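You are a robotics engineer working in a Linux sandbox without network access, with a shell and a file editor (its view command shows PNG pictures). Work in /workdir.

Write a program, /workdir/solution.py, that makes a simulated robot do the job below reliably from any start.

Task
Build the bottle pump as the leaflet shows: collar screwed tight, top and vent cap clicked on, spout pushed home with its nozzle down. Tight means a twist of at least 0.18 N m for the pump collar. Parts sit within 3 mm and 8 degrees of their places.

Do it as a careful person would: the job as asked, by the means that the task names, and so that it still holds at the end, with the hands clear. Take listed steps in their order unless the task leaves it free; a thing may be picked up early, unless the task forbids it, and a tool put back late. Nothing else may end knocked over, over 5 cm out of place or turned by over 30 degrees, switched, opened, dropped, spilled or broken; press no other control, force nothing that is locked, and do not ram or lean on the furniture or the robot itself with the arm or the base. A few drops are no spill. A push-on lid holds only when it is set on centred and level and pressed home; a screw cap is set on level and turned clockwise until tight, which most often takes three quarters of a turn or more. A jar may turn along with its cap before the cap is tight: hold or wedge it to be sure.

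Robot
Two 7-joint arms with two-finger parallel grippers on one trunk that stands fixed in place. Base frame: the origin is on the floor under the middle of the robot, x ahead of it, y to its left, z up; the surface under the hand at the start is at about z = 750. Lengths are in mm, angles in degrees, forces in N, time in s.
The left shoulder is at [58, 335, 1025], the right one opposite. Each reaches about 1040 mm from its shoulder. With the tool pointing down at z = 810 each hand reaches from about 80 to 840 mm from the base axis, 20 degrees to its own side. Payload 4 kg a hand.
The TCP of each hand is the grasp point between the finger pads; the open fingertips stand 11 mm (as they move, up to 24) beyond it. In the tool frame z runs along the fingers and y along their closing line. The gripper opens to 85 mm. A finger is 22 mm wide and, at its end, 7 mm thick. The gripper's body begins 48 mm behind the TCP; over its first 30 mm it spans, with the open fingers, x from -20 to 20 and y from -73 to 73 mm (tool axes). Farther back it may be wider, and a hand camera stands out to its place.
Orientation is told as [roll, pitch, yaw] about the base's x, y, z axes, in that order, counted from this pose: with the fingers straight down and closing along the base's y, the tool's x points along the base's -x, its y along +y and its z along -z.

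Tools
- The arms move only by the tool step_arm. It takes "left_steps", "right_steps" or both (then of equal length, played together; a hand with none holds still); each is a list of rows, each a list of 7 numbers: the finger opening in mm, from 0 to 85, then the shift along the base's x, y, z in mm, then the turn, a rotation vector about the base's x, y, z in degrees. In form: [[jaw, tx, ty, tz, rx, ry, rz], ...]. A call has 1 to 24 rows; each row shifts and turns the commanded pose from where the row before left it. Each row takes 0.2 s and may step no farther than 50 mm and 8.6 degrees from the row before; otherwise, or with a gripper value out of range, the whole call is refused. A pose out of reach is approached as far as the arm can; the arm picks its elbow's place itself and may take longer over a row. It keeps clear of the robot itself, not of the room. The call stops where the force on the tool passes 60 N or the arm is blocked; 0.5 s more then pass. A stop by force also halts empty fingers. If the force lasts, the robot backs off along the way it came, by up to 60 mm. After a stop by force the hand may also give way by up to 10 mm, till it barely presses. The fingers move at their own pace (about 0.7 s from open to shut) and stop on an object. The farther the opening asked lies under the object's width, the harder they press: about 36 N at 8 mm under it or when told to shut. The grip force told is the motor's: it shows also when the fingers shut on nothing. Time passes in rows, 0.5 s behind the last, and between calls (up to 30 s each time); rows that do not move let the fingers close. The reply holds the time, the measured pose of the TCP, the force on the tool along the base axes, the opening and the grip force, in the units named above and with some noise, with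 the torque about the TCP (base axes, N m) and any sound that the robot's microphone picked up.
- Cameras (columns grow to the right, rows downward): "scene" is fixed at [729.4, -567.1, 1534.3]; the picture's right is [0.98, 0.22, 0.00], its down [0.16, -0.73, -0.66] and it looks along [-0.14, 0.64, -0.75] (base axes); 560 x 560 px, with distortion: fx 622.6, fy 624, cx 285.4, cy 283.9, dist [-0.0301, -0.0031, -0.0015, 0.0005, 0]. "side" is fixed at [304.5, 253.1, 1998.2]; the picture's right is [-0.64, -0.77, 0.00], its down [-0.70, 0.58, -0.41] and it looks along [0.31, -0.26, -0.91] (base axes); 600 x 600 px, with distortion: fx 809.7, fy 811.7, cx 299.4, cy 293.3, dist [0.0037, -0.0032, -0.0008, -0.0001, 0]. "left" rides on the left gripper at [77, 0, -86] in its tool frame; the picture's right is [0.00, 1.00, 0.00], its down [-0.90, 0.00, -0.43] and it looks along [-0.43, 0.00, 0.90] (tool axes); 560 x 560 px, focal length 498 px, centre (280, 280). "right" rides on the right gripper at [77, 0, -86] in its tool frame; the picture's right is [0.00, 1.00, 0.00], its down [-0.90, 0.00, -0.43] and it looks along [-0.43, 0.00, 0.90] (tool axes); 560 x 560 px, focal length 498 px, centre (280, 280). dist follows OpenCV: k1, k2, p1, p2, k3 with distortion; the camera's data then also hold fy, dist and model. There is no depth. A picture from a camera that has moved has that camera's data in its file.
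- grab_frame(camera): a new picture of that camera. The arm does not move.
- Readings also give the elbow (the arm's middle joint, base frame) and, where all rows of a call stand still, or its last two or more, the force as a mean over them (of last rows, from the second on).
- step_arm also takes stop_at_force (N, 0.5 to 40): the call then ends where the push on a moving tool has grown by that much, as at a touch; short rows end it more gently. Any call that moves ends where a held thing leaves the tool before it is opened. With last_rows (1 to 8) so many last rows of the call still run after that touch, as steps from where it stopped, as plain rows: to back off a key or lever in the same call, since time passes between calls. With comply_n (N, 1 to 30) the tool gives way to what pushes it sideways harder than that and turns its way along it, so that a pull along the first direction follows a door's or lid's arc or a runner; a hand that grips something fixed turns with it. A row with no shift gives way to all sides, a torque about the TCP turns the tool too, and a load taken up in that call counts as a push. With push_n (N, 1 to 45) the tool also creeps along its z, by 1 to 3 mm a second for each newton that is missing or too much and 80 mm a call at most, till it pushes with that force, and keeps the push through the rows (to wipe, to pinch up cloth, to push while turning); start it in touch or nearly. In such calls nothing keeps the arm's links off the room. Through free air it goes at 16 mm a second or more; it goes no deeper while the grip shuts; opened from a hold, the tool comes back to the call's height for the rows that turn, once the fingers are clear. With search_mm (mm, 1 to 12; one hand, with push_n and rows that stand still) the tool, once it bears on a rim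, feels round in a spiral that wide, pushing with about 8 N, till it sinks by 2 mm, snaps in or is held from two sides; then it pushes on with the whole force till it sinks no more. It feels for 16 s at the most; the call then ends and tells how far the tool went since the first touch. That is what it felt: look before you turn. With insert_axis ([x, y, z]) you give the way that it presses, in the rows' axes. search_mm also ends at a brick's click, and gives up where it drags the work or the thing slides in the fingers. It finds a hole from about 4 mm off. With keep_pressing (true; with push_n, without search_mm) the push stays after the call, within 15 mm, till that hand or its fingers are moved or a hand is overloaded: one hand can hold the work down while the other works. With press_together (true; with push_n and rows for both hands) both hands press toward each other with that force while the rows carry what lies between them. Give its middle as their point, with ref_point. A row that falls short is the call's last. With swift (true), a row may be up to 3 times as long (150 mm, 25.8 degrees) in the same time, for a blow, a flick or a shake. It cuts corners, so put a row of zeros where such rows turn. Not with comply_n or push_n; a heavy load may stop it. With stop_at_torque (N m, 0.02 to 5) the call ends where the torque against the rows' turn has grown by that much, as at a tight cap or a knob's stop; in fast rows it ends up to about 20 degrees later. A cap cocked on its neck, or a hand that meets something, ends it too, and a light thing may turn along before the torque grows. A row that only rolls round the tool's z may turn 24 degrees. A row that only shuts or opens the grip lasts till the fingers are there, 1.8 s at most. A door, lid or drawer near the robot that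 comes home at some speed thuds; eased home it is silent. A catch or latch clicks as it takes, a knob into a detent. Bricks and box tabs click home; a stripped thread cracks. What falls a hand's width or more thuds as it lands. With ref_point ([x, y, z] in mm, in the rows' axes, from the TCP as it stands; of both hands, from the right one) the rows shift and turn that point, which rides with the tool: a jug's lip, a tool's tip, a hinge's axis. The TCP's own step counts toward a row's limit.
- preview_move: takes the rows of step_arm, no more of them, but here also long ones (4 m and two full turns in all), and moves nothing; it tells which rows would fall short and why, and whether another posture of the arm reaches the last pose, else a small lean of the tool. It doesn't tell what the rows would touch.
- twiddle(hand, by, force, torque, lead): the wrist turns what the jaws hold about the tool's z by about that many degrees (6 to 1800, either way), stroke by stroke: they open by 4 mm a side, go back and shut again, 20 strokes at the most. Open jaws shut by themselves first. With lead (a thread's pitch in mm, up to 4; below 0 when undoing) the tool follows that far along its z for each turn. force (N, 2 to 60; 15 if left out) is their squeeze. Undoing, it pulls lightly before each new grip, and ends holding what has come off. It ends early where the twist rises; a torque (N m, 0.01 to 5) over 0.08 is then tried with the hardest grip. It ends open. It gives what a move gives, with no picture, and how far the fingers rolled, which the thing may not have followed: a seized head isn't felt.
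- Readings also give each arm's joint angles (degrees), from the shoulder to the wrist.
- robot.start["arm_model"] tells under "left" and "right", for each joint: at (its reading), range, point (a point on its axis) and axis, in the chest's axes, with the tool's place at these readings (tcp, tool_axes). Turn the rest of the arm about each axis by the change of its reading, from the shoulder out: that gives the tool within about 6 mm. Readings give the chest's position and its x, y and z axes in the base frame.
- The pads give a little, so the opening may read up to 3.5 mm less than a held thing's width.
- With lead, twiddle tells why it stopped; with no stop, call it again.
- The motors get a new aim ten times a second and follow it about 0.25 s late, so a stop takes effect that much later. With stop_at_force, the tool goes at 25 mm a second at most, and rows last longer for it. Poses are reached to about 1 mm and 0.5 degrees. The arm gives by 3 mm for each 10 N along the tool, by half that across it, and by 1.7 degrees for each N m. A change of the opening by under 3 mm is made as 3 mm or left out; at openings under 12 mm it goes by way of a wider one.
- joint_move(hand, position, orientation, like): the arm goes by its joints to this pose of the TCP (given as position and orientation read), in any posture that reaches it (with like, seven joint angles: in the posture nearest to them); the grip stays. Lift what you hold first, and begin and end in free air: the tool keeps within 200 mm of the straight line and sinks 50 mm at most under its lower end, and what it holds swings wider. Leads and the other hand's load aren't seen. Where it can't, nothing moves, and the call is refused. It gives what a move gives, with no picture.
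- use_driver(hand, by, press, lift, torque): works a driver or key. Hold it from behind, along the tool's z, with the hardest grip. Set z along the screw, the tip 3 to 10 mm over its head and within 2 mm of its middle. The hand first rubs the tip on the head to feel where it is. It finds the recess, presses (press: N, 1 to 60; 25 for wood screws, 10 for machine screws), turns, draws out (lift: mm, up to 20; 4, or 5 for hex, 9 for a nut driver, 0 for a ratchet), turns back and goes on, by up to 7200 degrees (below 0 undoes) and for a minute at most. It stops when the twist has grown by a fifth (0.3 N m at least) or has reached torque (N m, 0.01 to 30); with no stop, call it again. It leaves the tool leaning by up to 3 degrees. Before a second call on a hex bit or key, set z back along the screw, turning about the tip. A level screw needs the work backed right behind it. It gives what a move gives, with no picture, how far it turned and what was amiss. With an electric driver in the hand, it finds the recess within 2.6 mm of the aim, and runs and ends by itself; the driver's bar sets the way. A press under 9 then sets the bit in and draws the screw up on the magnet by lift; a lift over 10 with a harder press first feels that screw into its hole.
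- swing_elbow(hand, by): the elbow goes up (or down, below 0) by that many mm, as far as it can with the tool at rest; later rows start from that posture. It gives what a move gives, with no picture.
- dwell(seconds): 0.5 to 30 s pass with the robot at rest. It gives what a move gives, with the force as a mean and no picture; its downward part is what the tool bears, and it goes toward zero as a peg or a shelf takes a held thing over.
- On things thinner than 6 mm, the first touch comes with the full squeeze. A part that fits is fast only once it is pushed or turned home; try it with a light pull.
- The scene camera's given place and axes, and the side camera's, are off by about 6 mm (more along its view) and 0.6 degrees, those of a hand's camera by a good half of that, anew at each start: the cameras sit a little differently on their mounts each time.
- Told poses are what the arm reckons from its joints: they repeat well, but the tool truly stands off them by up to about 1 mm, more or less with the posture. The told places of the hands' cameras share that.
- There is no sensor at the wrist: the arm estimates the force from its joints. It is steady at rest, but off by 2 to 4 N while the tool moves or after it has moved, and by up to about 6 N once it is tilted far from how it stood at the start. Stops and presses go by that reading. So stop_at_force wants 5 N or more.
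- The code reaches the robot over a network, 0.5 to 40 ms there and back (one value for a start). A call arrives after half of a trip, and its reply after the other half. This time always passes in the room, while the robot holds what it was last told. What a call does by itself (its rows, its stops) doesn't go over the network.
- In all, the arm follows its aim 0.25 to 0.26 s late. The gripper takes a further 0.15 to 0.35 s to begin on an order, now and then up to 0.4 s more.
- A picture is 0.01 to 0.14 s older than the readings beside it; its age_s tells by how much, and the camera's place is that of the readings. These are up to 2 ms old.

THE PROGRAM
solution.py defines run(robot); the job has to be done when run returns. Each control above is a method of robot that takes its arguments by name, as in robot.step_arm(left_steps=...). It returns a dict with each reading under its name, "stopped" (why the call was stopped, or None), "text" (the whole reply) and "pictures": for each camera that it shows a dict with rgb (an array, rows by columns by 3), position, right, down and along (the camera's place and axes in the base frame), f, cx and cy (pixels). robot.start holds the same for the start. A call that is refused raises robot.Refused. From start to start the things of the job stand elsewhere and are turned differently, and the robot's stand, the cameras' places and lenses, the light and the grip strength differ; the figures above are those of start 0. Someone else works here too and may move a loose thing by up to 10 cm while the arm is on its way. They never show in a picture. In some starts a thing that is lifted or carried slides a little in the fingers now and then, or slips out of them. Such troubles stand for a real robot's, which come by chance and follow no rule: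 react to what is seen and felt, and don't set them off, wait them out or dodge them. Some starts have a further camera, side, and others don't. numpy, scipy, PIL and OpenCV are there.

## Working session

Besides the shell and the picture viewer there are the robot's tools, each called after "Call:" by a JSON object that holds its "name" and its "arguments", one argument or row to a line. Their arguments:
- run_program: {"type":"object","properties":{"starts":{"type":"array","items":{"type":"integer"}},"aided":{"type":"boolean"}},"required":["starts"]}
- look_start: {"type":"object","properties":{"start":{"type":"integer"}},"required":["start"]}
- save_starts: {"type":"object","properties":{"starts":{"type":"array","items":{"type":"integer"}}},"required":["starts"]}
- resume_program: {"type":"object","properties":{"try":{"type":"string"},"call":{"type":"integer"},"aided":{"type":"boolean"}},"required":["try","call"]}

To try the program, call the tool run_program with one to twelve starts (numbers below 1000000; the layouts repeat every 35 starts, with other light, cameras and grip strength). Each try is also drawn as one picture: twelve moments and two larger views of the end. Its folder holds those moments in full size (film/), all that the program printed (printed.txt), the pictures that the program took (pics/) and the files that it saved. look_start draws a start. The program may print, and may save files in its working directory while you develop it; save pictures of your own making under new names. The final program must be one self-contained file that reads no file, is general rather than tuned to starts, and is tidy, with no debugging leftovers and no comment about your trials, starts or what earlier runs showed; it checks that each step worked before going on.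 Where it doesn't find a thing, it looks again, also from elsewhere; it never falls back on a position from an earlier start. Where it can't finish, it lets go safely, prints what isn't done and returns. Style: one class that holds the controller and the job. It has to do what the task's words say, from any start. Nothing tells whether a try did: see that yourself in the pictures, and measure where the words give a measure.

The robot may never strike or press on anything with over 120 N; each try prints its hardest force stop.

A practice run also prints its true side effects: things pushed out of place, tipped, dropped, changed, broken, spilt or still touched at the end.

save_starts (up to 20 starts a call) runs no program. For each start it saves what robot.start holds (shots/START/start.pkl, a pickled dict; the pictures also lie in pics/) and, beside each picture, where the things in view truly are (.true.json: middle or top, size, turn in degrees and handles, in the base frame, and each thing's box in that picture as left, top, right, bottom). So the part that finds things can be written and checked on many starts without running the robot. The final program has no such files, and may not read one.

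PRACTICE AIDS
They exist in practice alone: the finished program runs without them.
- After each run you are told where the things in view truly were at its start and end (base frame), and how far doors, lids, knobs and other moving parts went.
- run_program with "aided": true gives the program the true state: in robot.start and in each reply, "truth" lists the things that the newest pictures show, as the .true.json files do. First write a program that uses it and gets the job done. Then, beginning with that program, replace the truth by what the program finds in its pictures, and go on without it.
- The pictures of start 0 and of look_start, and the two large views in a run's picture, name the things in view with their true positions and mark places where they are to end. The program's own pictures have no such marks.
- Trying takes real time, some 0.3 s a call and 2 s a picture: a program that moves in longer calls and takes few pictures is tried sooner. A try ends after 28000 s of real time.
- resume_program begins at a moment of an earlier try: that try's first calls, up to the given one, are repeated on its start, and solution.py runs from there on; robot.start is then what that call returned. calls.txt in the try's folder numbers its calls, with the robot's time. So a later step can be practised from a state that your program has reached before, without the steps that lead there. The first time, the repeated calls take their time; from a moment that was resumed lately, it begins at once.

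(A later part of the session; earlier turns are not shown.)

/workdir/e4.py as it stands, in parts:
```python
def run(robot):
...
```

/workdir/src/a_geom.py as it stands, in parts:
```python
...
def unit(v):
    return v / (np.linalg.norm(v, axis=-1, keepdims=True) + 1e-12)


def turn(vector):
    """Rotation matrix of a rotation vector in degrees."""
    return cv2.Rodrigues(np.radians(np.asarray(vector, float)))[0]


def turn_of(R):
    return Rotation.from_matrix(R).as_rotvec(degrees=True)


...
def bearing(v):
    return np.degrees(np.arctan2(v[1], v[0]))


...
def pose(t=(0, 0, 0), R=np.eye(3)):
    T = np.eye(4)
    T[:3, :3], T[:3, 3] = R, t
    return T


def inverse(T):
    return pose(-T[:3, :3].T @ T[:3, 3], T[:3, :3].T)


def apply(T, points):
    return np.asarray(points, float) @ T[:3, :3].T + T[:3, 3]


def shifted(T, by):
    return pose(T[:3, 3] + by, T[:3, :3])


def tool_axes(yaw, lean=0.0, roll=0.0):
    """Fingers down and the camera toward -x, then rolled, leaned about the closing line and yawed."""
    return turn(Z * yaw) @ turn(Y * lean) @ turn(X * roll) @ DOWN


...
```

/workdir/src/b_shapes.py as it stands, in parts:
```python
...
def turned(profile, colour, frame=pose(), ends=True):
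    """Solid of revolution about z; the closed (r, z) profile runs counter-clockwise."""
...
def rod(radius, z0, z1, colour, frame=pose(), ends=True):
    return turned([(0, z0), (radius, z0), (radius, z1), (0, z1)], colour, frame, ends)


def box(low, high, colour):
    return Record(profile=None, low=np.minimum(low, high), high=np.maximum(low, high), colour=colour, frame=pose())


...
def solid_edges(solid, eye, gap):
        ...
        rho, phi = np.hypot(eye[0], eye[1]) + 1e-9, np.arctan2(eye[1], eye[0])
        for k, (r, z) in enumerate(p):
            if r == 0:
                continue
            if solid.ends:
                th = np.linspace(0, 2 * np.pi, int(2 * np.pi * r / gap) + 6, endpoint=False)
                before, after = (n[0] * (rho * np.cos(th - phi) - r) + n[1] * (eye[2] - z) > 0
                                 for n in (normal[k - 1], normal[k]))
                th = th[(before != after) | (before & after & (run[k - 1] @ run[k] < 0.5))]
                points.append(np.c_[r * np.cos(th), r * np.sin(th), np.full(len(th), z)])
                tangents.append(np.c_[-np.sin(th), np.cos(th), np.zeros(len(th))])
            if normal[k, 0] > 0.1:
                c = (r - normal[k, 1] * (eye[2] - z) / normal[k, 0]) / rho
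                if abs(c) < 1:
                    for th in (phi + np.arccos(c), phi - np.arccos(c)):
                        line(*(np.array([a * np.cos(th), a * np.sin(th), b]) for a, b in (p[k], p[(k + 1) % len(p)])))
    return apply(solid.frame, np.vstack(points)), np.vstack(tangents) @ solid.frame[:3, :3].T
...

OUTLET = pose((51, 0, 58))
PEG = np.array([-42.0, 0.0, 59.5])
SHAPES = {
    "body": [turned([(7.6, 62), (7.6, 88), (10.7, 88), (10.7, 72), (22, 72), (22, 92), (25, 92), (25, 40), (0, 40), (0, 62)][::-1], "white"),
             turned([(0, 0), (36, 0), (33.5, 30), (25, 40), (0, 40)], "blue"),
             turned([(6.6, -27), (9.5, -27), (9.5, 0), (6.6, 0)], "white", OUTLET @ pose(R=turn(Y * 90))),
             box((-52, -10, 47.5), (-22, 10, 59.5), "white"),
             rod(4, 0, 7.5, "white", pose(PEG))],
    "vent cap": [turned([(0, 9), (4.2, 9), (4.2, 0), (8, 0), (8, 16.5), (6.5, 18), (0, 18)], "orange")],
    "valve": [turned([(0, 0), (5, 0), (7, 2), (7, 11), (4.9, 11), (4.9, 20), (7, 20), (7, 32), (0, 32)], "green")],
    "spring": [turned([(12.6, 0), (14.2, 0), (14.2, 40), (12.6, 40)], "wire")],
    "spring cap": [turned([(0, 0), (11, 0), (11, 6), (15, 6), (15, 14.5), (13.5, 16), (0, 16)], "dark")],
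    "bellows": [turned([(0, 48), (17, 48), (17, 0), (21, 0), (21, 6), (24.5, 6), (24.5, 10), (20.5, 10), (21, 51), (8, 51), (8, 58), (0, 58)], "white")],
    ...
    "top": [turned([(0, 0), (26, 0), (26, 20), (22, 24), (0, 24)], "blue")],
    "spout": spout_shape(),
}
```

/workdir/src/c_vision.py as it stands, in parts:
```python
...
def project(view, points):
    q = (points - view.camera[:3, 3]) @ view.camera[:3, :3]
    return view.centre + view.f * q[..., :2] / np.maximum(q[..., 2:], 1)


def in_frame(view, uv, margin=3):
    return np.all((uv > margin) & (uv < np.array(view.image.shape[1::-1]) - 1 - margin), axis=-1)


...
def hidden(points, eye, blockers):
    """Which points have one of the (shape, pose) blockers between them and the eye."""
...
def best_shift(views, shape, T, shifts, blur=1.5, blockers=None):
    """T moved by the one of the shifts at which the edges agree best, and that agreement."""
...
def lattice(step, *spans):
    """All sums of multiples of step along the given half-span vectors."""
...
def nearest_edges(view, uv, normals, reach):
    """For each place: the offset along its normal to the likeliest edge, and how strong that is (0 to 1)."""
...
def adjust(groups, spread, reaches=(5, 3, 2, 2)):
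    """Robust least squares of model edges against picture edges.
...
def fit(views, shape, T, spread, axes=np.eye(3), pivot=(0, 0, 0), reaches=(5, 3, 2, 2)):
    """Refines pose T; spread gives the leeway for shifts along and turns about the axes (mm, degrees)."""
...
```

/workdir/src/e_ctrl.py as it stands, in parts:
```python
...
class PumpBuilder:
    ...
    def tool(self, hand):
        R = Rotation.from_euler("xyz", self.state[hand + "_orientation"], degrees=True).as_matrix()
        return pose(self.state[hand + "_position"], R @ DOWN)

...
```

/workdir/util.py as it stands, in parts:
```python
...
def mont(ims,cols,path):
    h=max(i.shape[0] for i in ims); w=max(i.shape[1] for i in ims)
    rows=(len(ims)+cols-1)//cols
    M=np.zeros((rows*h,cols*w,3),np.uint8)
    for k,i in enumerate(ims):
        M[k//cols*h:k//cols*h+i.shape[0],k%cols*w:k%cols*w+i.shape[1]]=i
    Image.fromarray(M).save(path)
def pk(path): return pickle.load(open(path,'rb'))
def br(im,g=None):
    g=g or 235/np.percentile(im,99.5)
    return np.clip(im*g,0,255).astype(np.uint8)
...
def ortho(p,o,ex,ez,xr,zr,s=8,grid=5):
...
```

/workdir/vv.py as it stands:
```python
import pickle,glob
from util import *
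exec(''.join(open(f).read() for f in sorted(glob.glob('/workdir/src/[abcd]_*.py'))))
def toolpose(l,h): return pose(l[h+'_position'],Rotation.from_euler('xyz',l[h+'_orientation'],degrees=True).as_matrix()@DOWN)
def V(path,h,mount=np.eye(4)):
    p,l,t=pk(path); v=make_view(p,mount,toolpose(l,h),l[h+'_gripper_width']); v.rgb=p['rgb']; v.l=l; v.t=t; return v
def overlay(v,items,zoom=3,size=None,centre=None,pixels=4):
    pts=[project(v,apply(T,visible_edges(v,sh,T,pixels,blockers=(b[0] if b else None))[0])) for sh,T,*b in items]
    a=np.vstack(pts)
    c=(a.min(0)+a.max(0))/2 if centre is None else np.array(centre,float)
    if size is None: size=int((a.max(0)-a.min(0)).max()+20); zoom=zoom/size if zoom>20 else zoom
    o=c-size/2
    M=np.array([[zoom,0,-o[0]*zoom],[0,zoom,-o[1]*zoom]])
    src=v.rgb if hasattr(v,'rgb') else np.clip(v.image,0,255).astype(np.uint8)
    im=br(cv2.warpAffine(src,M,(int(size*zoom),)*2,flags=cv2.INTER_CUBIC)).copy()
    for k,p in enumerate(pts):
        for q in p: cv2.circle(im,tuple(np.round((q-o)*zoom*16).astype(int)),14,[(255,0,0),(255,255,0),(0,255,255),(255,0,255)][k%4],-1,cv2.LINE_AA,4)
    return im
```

Call:
{"name": "run_program", "arguments": {
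  "starts": [1],
  "aided": true
}}

```text
start 1: the program crashed; ended at 73 s after 88 calls; force stops 0; side effects: none; picture: runs/008_start1/film.png
truly, at the start (base frame, mm): pump body middle [512.0, 103.0, 801.0], turned 173.0 degrees; pump valve middle [531.0, 298.0, 771.0], turned 5.0 degrees; pump spring middle [675.0, 125.0, 775.0], turned 82.0 degrees; spring cap middle [573.0, 222.0, 763.0], turned -107.0 degrees; pump bellows middle [680.0, 61.0, 784.0], turned -152.0 degrees; pump spout middle [658.0, 220.0, 781.0], turned -90.0 degrees; vent cap middle [584.0, 293.0, 764.0], turned -133.0 degrees; pump collar middle [636.0, -99.0, 764.0], turned 97.0 degrees; pump top middle [560.0, -53.0, 767.0], turned 99.0 degrees; pump kit tray middle [588.0, 60.0, 773.0], turned -90.0 degrees; pump leaflet middle [830.0, 182.0, 883.0], turned -90.0 degrees
truly, at the end (base frame, mm): pump body middle [391.0, 30.0, 796.0], turned 90.0 degrees; pump valve middle [531.0, 298.0, 771.0], turned 5.0 degrees; pump spring middle [675.0, 125.0, 775.0], turned 82.0 degrees; spring cap middle [573.0, 222.0, 763.0], turned -107.0 degrees; pump bellows middle [680.0, 61.0, 784.0], turned -152.0 degrees; pump spout middle [658.0, 220.0, 781.0], turned -90.0 degrees; vent cap middle [584.0, 293.0, 764.0], turned -133.0 degrees; pump collar middle [636.0, -99.0, 764.0], turned 97.0 degrees; pump top middle [560.0, -53.0, 767.0], turned 99.0 degrees; pump kit tray middle [588.0, 60.0, 773.0], turned -90.0 degrees
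[24.1, 12.5, 13.4, 112.0, -3.4, 56.1, -9.0] [2.7, -0.8, 21.6, 116.2, 0.1, 64.4, 18.9]
   EXTRA {'taken': ''}
   EXTRA {'taken': ''}
pump body t 17.1 left [511.9, 102.1, 849.0] [-0.4, 0.1, 173.0] F [0.2, -1.5, -0.7] M [0.27, 0.02, -0.14] w 50.0 21.3
[-0.6 -0.2 -0.1] (np.float64(0.6403124237433095), np.float64(0.10000000000000002))
[0.4 0.1 0.4] (np.float64(0.5744562646537714), np.float64(0.19999999999999998))
[ 0.4  0.2 -0.1] (np.float64(0.45825756949556884), np.float64(0.36055500081778613))
[-1.1 -0.2 -0.6] (np.float64(1.2688577540449824), np.float64(0.4123105133080012))
[0.5 0.3 0.4] (np.float64(0.7071067811865349), np.float64(0.41231051330800306))
[1. 0. 0.] [-0.1  0.1 -0.1]
[1. 0. 0.] [ 1.1 -0.3 -0.5]
[1. 0. 0.] [-0.2  0.   0.7]
[-1. -0. -0.] [0. 0. 0.]
[-1. -0. -0.] [0. 0. 0.]
[-1. -0. -0.] [-1.   0.4 -0.8]
[0. 1. 0.] [0.1 0.  0.1]
[0. 1. 0.] [0. 0. 0.]
[-0. -1. -0.] [0. 0. 0.]
[-0. -1. -0.] [0. 0. 0.]
   STOP stopped in row 5 (left hand): the force on the tool changed by as much as was asked; the c
   EXTRA {'stopped in row 5 (left hand)': "the force on the tool changed by as much as was asked; the commanded pose now lies on the row's line, as far along as the tool got"}
 t 34.6 left [390.3, 30.1, 843.8] [-0.1, 0.1, 89.9] F [-1.1, -1.4, 0.7] M [0.36, -0.06, 0.07] w 50.0 20.8
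   EXTRA {'taken': ''}
   EXTRA {'taken': ''}
   EXTRA {'taken': ''}
   EXTRA {'taken': ''}
   EXTRA {'taken': ''}
   EXTRA {'taken': ''}
   EXTRA {'taken': ''}
   EXTRA {'taken': ''}
   EXTRA {'taken': ''}
   EXTRA {'taken': ''}
   EXTRA {'taken': ''}
   EXTRA {'taken': ''}
Traceback (most recent call last):
  File "solution.py", line 493, in run
    x.move('left',x.camto(B-[0,0,30],tool_axes(yaw,lean),200)); x.pic('left',f'bodyl_{yaw}_{lean}')
    ~~~~~~^^^^^^^^^^^^^^^^^^^^^^^^^^^^^^^^^^^^^^^^^^^^^^^^^^^^
  File "solution.py", line 439, in move
    raise Trouble(f"the {hand} arm cannot reach {goal[:3, 3].round()}")
<run_path>.Trouble: the left arm cannot reach [321.  55. 873.]
```

```bash
cd /workdir; cat >> vv.py <<'E'
def calib(views,shape,T,extra=(),mount0=pose(),rng=(8,5,3,2,2)):
    """joint fit: mount(6)+object pose(4)+per view shifts"""
    told=[v.camera.copy() for v in views]
    M=mount0.copy()
    for r in rng:
        for v,c in zip(views,told): v.camera=c@M
        groups=[]
        for k,v in enumerate(views):
            def place(p,v=v,k=k,T=T):
                d=pose(p[:3],turn(p[3:6]))
                return v.camera@inverse(d)@inverse(v.camera)@pose(T[:3,3]+p[6:9]+p[10+3*k:13+3*k],turn(Z*p[9])@T[:3,:3])
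            groups.append((v,shape,place,None))
        p,s=adjust(groups,[3,3,3,.4,.4,.4,3,3,3,3]+[.3]*(3*len(views)),(r,))
        M=M@pose(p[:3],turn(p[3:6])); T=pose(T[:3,3]+p[6:9],turn(Z*p[9])@T[:3,:3])
    for v,c in zip(views,told): v.camera=c@M
    return M,T,p[10:].reshape(-1,3),s
def circles(views,Ts,shape,cands,frame=pose(),reach=3):
    for r,z in cands:
        r0,z0=r,z
        for it in range(3):
            A=[];b=[];w=[]
            for v,T in zip(views,Ts):
                th=np.linspace(0,2*np.pi,72,endpoint=False)
                f=lambda r,z,th: apply(T@frame,np.c_[r*np.cos(th),r*np.sin(th),np.full(len(th),z)])
                W=f(r,z,th); uv=project(v,W); n=unit(project(v,f(r,z,th+.01))-uv)[:,::-1]*[1,-1]
                k=~hidden(f(r0,z0,th),v.camera[:3,3],[(shape,T)]+v.blockers)&in_frame(v,uv)
                if not k.any(): continue
                g,s=nearest_edges(v,uv[k],n[k],reach if it==0 else 2)
                A.append(np.c_[((project(v,f(r+.1,z,th))-uv)*n).sum(1),((project(v,f(r,z+.1,th))-uv)*n).sum(1)][k]*10); b.append(g); w.append(s)
            if not A: break
            A=np.vstack(A);b=np.concatenate(b);w=np.concatenate(w); d=np.zeros(2)
            for sc in (2,1,.7):
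                ww=w/(1+((b-A@d)/sc)**2)**2; d=np.linalg.solve(A.T*ww@A+np.eye(2),A.T*ww@b)
            r+=d[0]; z+=d[1]
        print(f'  ({r0},{z0}) -> ({r:.2f},{z:.2f}) n={len(b)} sup={np.mean(w*np.exp(-.5*(b-A@d)**2)):.2f}')
E
cat > t2.py <<'E'
from vv import *
vs=[V(f,'left') for f in sorted(glob.glob('runs/008_start1/body*.pkl'))]
S=SHAPES['body']
T=pose((391,30,750),turn(Z*90))
M=pose([0,0,0])
for v in vs[:7]:
    t,s=best_shift([v],S,T,lattice(0.7,X*7,Y*7,Z*4)); t,s=fit([v],S,t,[5,5,5,.1,.1,3]); d=(t[:3,3]-T[:3,3])@v.camera[:3,:3]; print(t[:3,3].round(1),d.round(1),round(s,2)); M[:3,3]-=d/7
M,T,e,s=calib(vs,S,T,mount0=M); print(M[:3,3],turn_of(M[:3,:3]),T[:3,3],bearing(T[:3,0]),s); print(e.round(2).tolist())
Ts=[shifted(T,d) for d in e]
circles(vs,Ts,S,[(25,92),(22,92),(23,92),(21.5,90.5),(10.7,88),(7.6,88),(8.5,88),(7.3,87),(25,40),(33.5,30),(36,0),(10.7,72),(22,72)])
circles(vs,Ts,S,[(9.5,0),(6.6,0),(7.5,0)],OUTLET@pose(R=turn(Y*90)))
circles(vs,Ts,S,[(4,7.5),(4,0),(3,8)],pose(PEG))
pickle.dump(M,open('M1.pkl','wb'))
mont([overlay(vs[k],[(S,Ts[k])],800,pixels=6) for k in (1,5,8,11)],2,'v/a.png')
E
time python3 t2.py
```

```text
[394.9  32.2 747. ] [2.2 2.2 4.4] 0.54
[387.4  33.7 746.3] [-0.1  3.1  5.5] 0.53
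[387.5  30.3 747. ] [-0.3  1.9  4.2] 0.54
[389.   27.4 746.7] [0.4 1.5 4.4] 0.56
[392.3  27.4 747.1] [1.3 1.  3.7] 0.57
[393.3  34.6 747.1] [1.6 3.1 4.8] 0.54
[390.2  34.8 747.1] [0.8 3.1 4.7] 0.54
[-0.4105047  -1.17324834 -4.78813878] [ 0.31486504 -0.17459661  0.30540413] [391.16000452  31.18332733 750.26556181] 88.85311001646542 0.5661130110582945
[[-0.09, 0.07, -0.0], [-0.01, 0.04, 0.02], [0.03, 0.12, -0.11], [-0.02, -0.11, 0.04], [0.03, 0.01, 0.04], [0.02, 0.03, 0.06], [-0.04, -0.03, 0.0], [0.02, -0.08, -0.01], [-0.03, 0.03, 0.06], [0.05, -0.03, -0.06], [0.11, -0.02, -0.03], [-0.07, -0.03, -0.01]]
  (25,92) -> (24.94,92.03) n=864 sup=0.83
  (22,92) -> (22.41,92.43) n=864 sup=0.75
  (23,92) -> (22.44,92.38) n=864 sup=0.75
  (21.5,90.5) -> (21.45,91.28) n=780 sup=0.91
  (10.7,88) -> (11.06,88.09) n=864 sup=0.88
  (7.6,88) -> (7.42,87.27) n=864 sup=0.89
  (8.5,88) -> (8.40,88.41) n=864 sup=0.79
  (7.3,87) -> (7.43,87.22) n=774 sup=0.91
  (25,40) -> (25.20,39.99) n=278 sup=0.95
  (33.5,30) -> (33.19,29.63) n=447 sup=0.84
  (36,0) -> (35.83,-0.04) n=321 sup=0.77
  (10.7,72) -> (10.42,71.10) n=266 sup=0.29
  (22,72) -> (22.18,72.18) n=381 sup=0.47
  (9.5,0) -> (9.26,-0.67) n=460 sup=0.75
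  (6.6,0) -> (7.23,-0.23) n=144 sup=0.58
  (7.5,0) -> (7.93,-0.36) n=144 sup=0.59
  (4,7.5) -> (4.08,7.43) n=794 sup=0.29
  (4,0) -> (4.01,-0.58) n=411 sup=0.36
  (3,8) -> (2.85,8.14) n=792 sup=0.26
real	0m7.296s
user	0m7.690s
sys	0m0.392s
```

View /workdir/v/a.png

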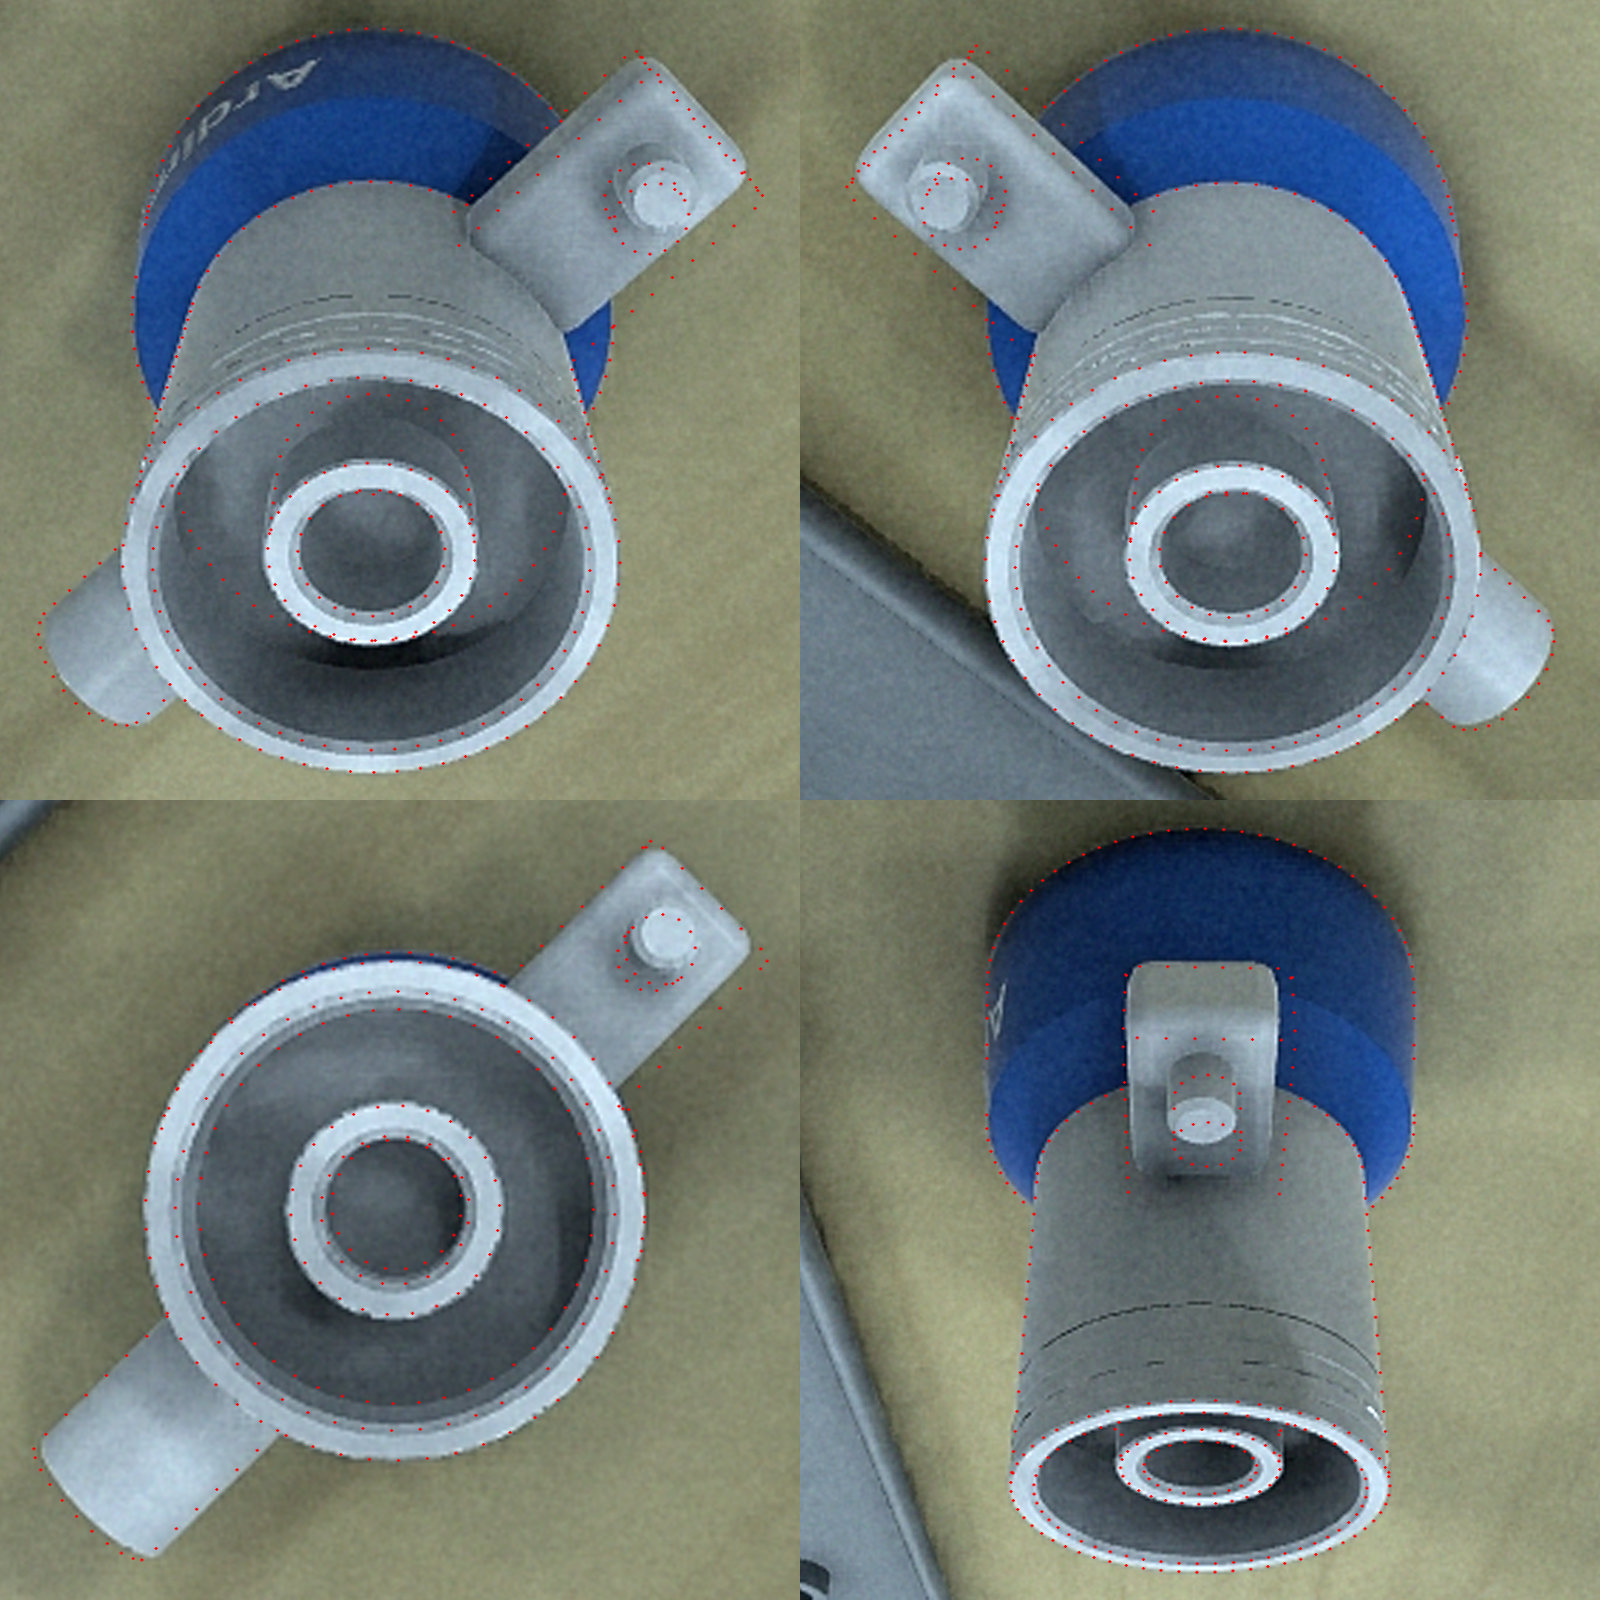

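```bash
cd /workdir; python3 - <<'E'
import re
s=open('src/b_shapes.py').read()
a=s.index('OUTLET = '); b=s.index('    "vent cap":')
s=s[:a]+'''OUTLET = pose((50.4, 0, 58))
PEG = np.array([-43.0, 0.0, 59.0])
SHAPES = {
    "body": [turned([(0, 40), (25, 40), (25, 92), (22.4, 92), (21.4, 91), (21.4, 72), (11, 72), (11, 88), (8.4, 88),
                     (7.4, 87), (7.4, 66), (0, 66)], "white"),
             turned([(0, 0), (35.9, 0), (33.2, 29.7), (25.1, 40), (0, 40)], "blue"),
             turned([(6.4, -27), (9.3, -27), (9.3, 0), (7.6, 0), (6.4, -1.2)], "white", OUTLET @ pose(R=turn(Y * 90))),
             box((-51.5, -8.6, 47.5), (-22, 8.6, 58.6), "white"),
             rod(4, 0, 8, "white", pose(PEG))],
'''+s[b:]
open('src/b_shapes.py','w').write(s)
s=open('src/b_shapes.py').read().replace("run[k - 1] @ run[k] < 0.5","run[k - 1] @ run[k] < 0.72")
open('src/b_shapes.py','w').write(s)
E
cat > t2.py <<'E'
from vv import *
vs=[V(f,'left') for f in sorted(glob.glob('runs/008_start1/body*.pkl'))]
S=SHAPES['body']
T=pose((391,31,750),turn(Z*90))
M,T,e,s=calib(vs,S,T,mount0=pk('M1.pkl')); print(M[:3,3],turn_of(M[:3,:3]),T[:3,3],bearing(T[:3,0]),s)
Ts=[shifted(T,d) for d in e]
circles(vs,Ts,S,[(25,92),(22.4,92),(21.4,91),(11,88),(8.4,88),(7.4,87),(25,40),(33.2,29.7),(36,0),(21.4,72)])
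circles(vs,Ts,S,[(9.3,0),(6.4,-1.2),(7.6,0)],OUTLET@pose(R=turn(Y*90)))
for k in (2,3,4):
    g=[(v,[S[k]],(lambda p,t=t:t@pose(p)),[(S[:2],t)]+v.blockers) for v,t in zip(vs,Ts)]
    for v,t in zip(vs,Ts): pass
    p,s=adjust(g,[2,2,2],(4,3,2,2)); print(k,p,s)
circles(vs,Ts,S,[(4,7.5),(4,0),(3.3,8)],pose(PEG+p))
pickle.dump(M,open('M1.pkl','wb'))
# fingers
ims=[]
for j in (85,60,40,20):
    v=V(f'runs/007_start1/fin_left_{j}.pkl','left',M)
    F=v.blockers[0][0][:2]
    ims.append(overlay(v,[(F,v.tool,[])],3,270,(415 if j>50 else 320,425)))
mont(ims,2,'v/a.png')
E
time python3 t2.py
```

```text
[-0.58615616 -1.74766421 -4.41059173] [ 0.08735149 -0.1171892   0.15382654] [391.23779679  31.19032708 750.58659143] 89.74568530763086 0.7259256145169204
  (25,92) -> (24.91,91.78) n=864 sup=0.84
  (22.4,92) -> (22.43,92.09) n=864 sup=0.79
  (21.4,91) -> (21.41,91.03) n=826 sup=0.95
  (11,88) -> (10.97,88.00) n=864 sup=0.90
  (8.4,88) -> (8.41,88.14) n=864 sup=0.83
  (7.4,87) -> (7.41,87.01) n=821 sup=0.95
  (25,40) -> (25.05,39.90) n=288 sup=0.98
  (33.2,29.7) -> (33.03,29.76) n=443 sup=0.88
  (36,0) -> (35.83,0.33) n=330 sup=0.73
  (21.4,72) -> (22.29,70.67) n=358 sup=0.43
  (9.3,0) -> (9.42,-0.31) n=457 sup=0.82
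  (6.4,-1.2) -> (8.35,-2.31) n=33 sup=0.73
  (7.6,0) -> (8.51,-0.14) n=144 sup=0.74
2 [-0.25101002  0.04955657  0.02951604] 0.6106716623029029
3 [-0.56452438  0.02189781 -0.33672565] 0.5043299673970361
4 [-1.08137341 -0.00830966 -1.96486551] 0.667003454440097
  (4,7.5) -> (4.01,7.95) n=382 sup=0.71Traceback (most recent call last):
  File "/workdir/t2.py", line 13, in <module>
    circles(vs,Ts,S,[(4,7.5),(4,0),(3.3,8)],pose(PEG+p))
    ~~~~~~~^^^^^^^^^^^^^^^^^^^^^^^^^^^^^^^^^^^^^^^^^^^^^
  File "/workdir/vv.py", line 53, in circles
    print(f'  ({r0},{z0}) -> ({r:.2f},{z:.2f}) n={len(b)} sup={np.mean(w*np.exp(-.5*(b-A@d)**2)):.2f}')
                                                                                       ~^~
ValueError: matmul: Input operand 1 has a mismatch in its core dimension 0, with gufunc signature (n?,k),(k,m?)->(n?,m?) (size 2 is different from 0)

real	0m3.934s
user	0m4.569s
sys	0m0.088s
```

View /workdir/v/a.png

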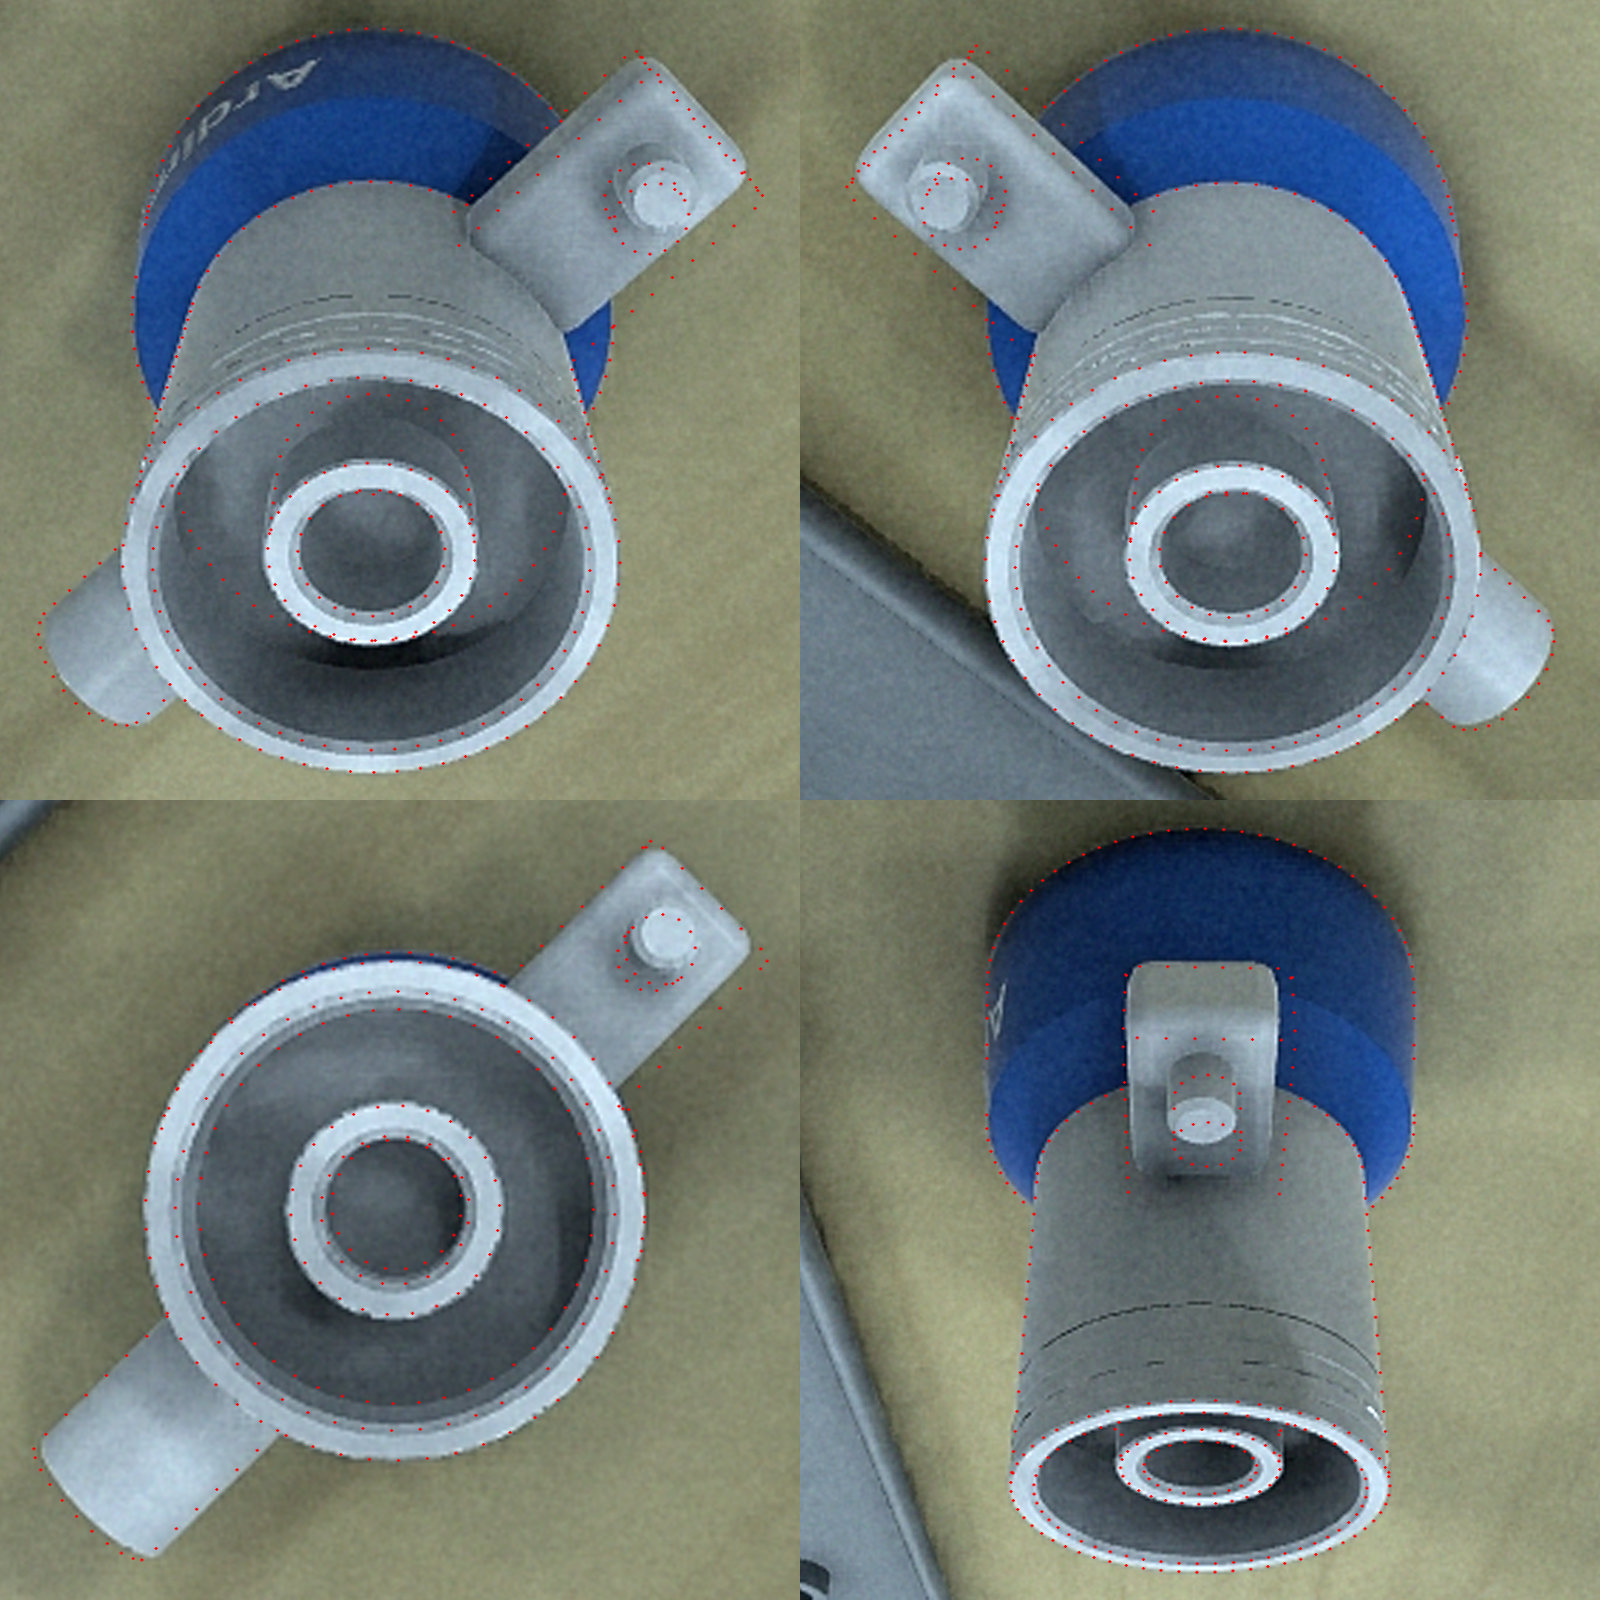

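```bash
cd /workdir; python3 - <<'E'
s=open('src/b_shapes.py').read()
s=s.replace("pose((50.4, 0, 58))","pose((50.1, 0, 58))").replace("[-43.0, 0.0, 59.0]","[-44.0, 0.0, 58.0]").replace("rod(4, 0, 8,","rod(4, 0, 7,").replace("box((-51.5, -8.6, 47.5), (-22, 8.6, 58.6)","box((-52.4, -8.6, 46.6), (-22, 8.6, 57.6)")
s=s.replace("[(6.4, -27), (9.3, -27), (9.3, 0), (7.6, 0), (6.4, -1.2)]","[(6.4, -27), (9.4, -27), (9.4, 0), (8.2, 0), (6.4, -1.8)]").replace("(33.2, 29.7)","(33, 30)").replace("(25.1, 40), (0, 40)], \"blue\"","(25, 40), (0, 40)], \"blue\"")
open('src/b_shapes.py','w').write(s)
E
sed -i '/circles(vs,Ts,S,\[(4,7.5)/d; /circles(vs,Ts,S,\[(25,92)/d' t2.py; sed -i 's/mont(ims,2/mont(ims[:2]+ims[3:],3/; s/,3,270,/,2.2,250,/' t2.py; python3 t2.py
```

```text
[-0.64764102 -1.84627552 -4.19209109] [ 0.06236301 -0.09735875  0.12764821] [391.2384518   31.19375444 750.50172266] 89.8109787673362 0.7542959532276119
  (9.3,0) -> (9.46,-0.07) n=456 sup=0.82
  (6.4,-1.2) -> (7.97,-2.01) n=37 sup=0.68
  (7.6,0) -> (8.45,0.07) n=144 sup=0.75
2 [ 0.00855732  0.06397732 -0.10047771] 0.670946762424148
3 [ 0.03729017  0.27575334 -0.61090579] 0.5183872133505623
4 [-0.04730408  0.01571885 -0.0053271 ] 0.7319136411333999
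```

View /workdir/v/a.png

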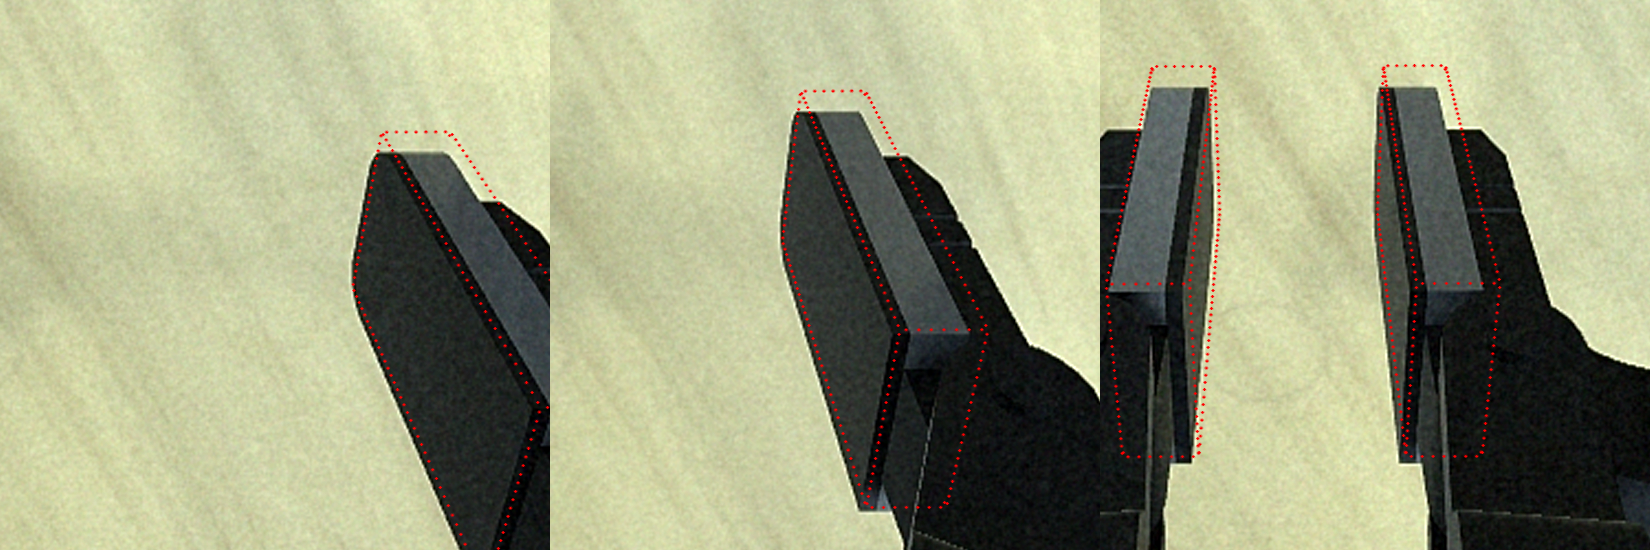

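```bash
cd /workdir; python3 -c "
from util import *
d='runs/007_start1/'
ims=[]
for k in 'cap top collar'.split():
    p,l,t=pk(d+'side_'+k+'.pkl')
    ims.append(ortho(p,l['left_position'],[1,0,0],[0,0,1],(-34,34),(-40,10),7))
for k in 'cap top collar'.split():
    ims.append(cv2.resize(br(pk(d+'under_'+k+'.pkl')[0]['rgb'][::-1,::-1][170:345,160:398]),None,fx=2,fy=2,interpolation=cv2.INTER_CUBIC))
mont(ims,3,'v/a.png')
"
```

```text
(no output)
```

View /workdir/v/a.png

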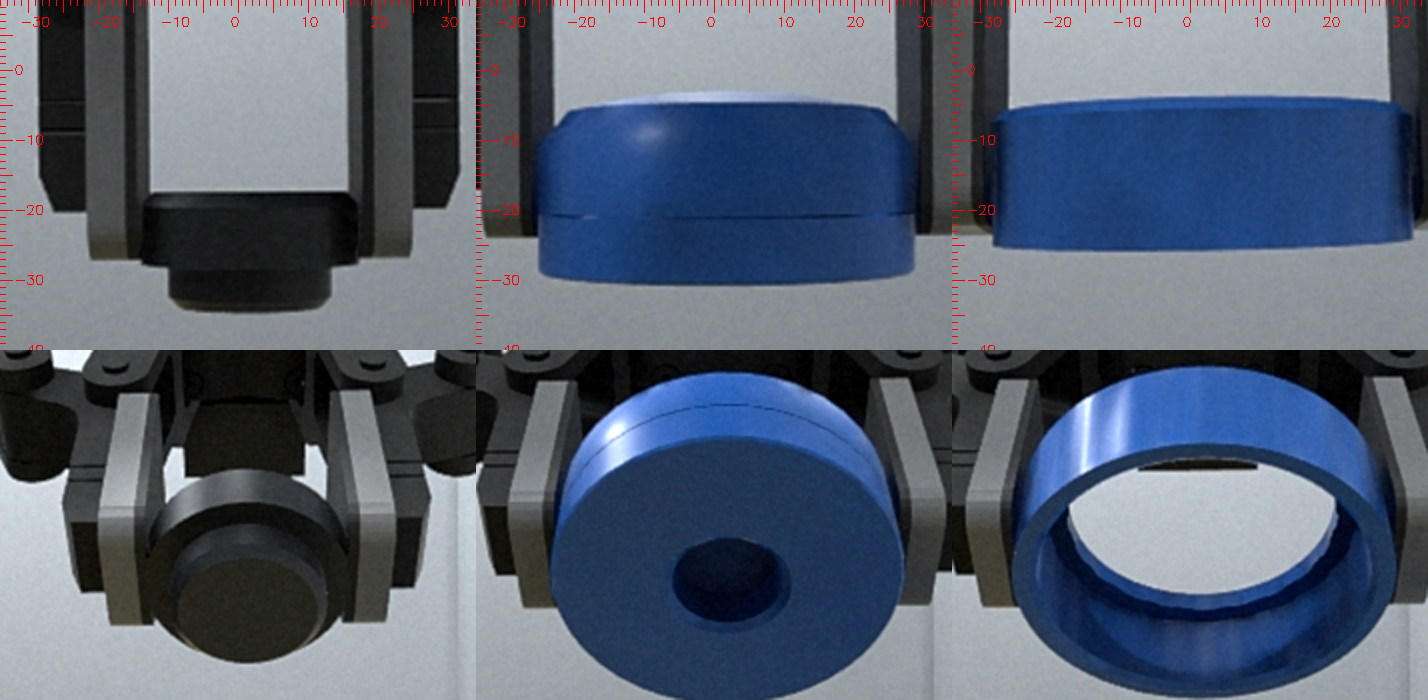

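```bash
cd /workdir; python3 - <<'E'
s=open('src/b_shapes.py').read()
a=s.index('    "spring cap":'); b=s.index('    "spout": spout_shape')
s=s[:a]+'''    "spring cap": [turned([(0, 0), (9.8, 0), (11.3, 1.5), (11.3, 6), (15, 6), (15, 14.5), (13.5, 16), (0, 16)], "dark")],
    "bellows": [turned([(0, 48), (17, 48), (17, 0), (21, 0), (21, 6), (24.5, 6), (24.5, 9), (20.5, 9), (21, 51), (8, 51),
                        (8, 58), (0, 58)], "white")],
    "collar": [turned([(25.5, 0), (29, 0), (29, 17), (28, 18), (22.5, 18), (22.5, 15), (25.5, 15)], "blue")],
    "top": [turned([(0, 0), (26, 0), (26, 19.5), (23, 22.5), (12, 23.7), (0, 24)], "blue")],
'''+s[b:]
open('src/b_shapes.py','w').write(s)
s=open('src/b_shapes.py').read(); print("0.72" in s)
E
cat > t3.py <<'E'
from vv import *
M=pk('M1.pkl'); ims=[]
def go(name,files,T,cs,hand=None,span=3):
    vs=[V(f,'left',M) for f in files]; S=SHAPES[name]
    T,s=best_shift(vs,S,T,lattice(.5,X*span,Y*span)); T,s=fit(vs,S,T,[3,3,.2,0,0,0]); print(name,T[:3,3].round(2),round(s,2))
    Ts=[T]*len(vs)
    if hand:
        v=V(hand[0],'left',M); t=v.tool@inverse(hand[1])@T
        t,s=best_shift([v],S,t,lattice(.5,X*2,Y*2,Z*1)); t,s=fit([v],S,t,[2,2,1,1,1,0]); print('  hand',(inverse(v.tool)@t)[:3,3].round(2),(inverse(hand[1])@T)[:3,3].round(2),round(s,2))
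        vs.append(v); Ts.append(t)
    circles(vs,Ts,S,cs,reach=2.5)
    ims.append(overlay(vs[0],[(S,Ts[0])],400)); ims.append(overlay(vs[-1],[(S,Ts[-1])],400))
d='runs/004_start1/top_';e='runs/007_start1/';h='runs/006_start1/hand_'
P=lambda p,y,l=0: pose(p,tool_axes(y,l))
go('valve',[d+'pump_valve.pkl',d+'vent_cap.pkl',h+'vent.pkl'],pose((531,298,755.5)),[(7,32),(7,20),(7,11),(7,2)],(h+'valve.pkl',P([531.5,298.1,786],180)))
go('vent cap',[d+'pump_valve.pkl',d+'vent_cap.pkl',d+'spring_cap.pkl'],pose((584,293,755.5)),[(6.5,18),(8,16.5),(8,0)],(h+'vent.pkl',P([583.7,292.2,780.4],180)))
go('spring cap',[e+f'cap_{y}.pkl' for y in (20,110,200)],pose((331,330,750.5)),[(13.5,16),(15,14.5),(15,6)])
go('top',[e+f'top_{y}.pkl' for y in (20,110,200)],pose((401,270,750.5)),[(23,22.5),(26,19.5),(26,0)])
go('bellows',[d+'pump_body.pkl',d+'pump_spring.pkl',d+'pump_bellows.pkl'],pose((680,61,755.5)),[(8,58),(8,51),(21,51),(24.5,9),(24.5,6)],(h+'bellows.pkl',P([679.9,60.7,800.3],90)))
go('collar',[e+'hand_collar.pkl'],toolpose(pk(e+'hand_collar.pkl')[1],'left')@inverse(P([635.8,-99.6,776.9],129.9,7.8))@pose((636,-99,755.5)),[(28,18),(29,17),(29,0),(22.5,18),(22.5,15)])
mont(ims,4,'v/a.png')
E
python3 t3.py
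```

```text
True
valve [531.47 297.74 755.47] 0.7
  hand [-0.4   0.32 32.38] [-3.000e-02  3.600e-01  3.053e+01] 0.74
  (7,32) -> (6.97,31.86) n=283 sup=0.75
  (7,20) -> (7.04,20.72) n=145 sup=0.71
  (7,11) -> (6.95,11.49) n=164 sup=0.71
  (7,2) -> (6.99,1.83) n=148 sup=0.70
vent cap [585.03 292.77 755.58] 0.71
  hand [-1.6e-01  2.0e-02  2.6e+01] [ 1.33 -0.57 24.82] 0.79
  (6.5,18) -> (6.56,18.05) n=257 sup=0.79
  (8,16.5) -> (7.91,16.29) n=256 sup=0.62
  (8,0) -> (8.01,0.18) n=150 sup=0.88
spring cap [331.02 330.43 750.28] 0.71
  (13.5,16) -> (13.60,16.45) n=216 sup=0.72
  (15,14.5) -> (15.15,14.03) n=216 sup=0.82
  (15,6) -> (14.99,5.59) n=105 sup=0.84
top [401.69 269.43 750.72] 0.47
  (23,22.5) -> (22.54,23.27) n=216 sup=0.43
  (26,19.5) -> (25.86,19.55) n=216 sup=0.23
  (26,0) -> (26.02,0.31) n=92 sup=0.91
bellows [680.42  60.41 755.51] 0.49
  hand [-0.77 -1.11 45.19] [ 0.29 -0.52 44.79] 0.49
  (8,58) -> (7.89,57.04) n=179 sup=0.52
  (8,51) -> (8.08,50.91) n=97 sup=0.41
  (21,51) -> (20.96,50.98) n=190 sup=0.44
  (24.5,9) -> (24.54,9.35) n=174 sup=0.60
  (24.5,6) -> (23.98,4.92) n=124 sup=0.53
collar [636.04 -99.72 908.28] 0.53
  (28,18) -> (27.54,18.61) n=72 sup=0.73
  (29,17) -> (29.03,16.96) n=67 sup=0.84
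  (29,0) -> (29.07,0.52) n=28 sup=0.98
  (22.5,18) -> (22.28,17.73) n=72 sup=0.49
  (22.5,15) -> (22.42,15.17) n=46 sup=0.40
```

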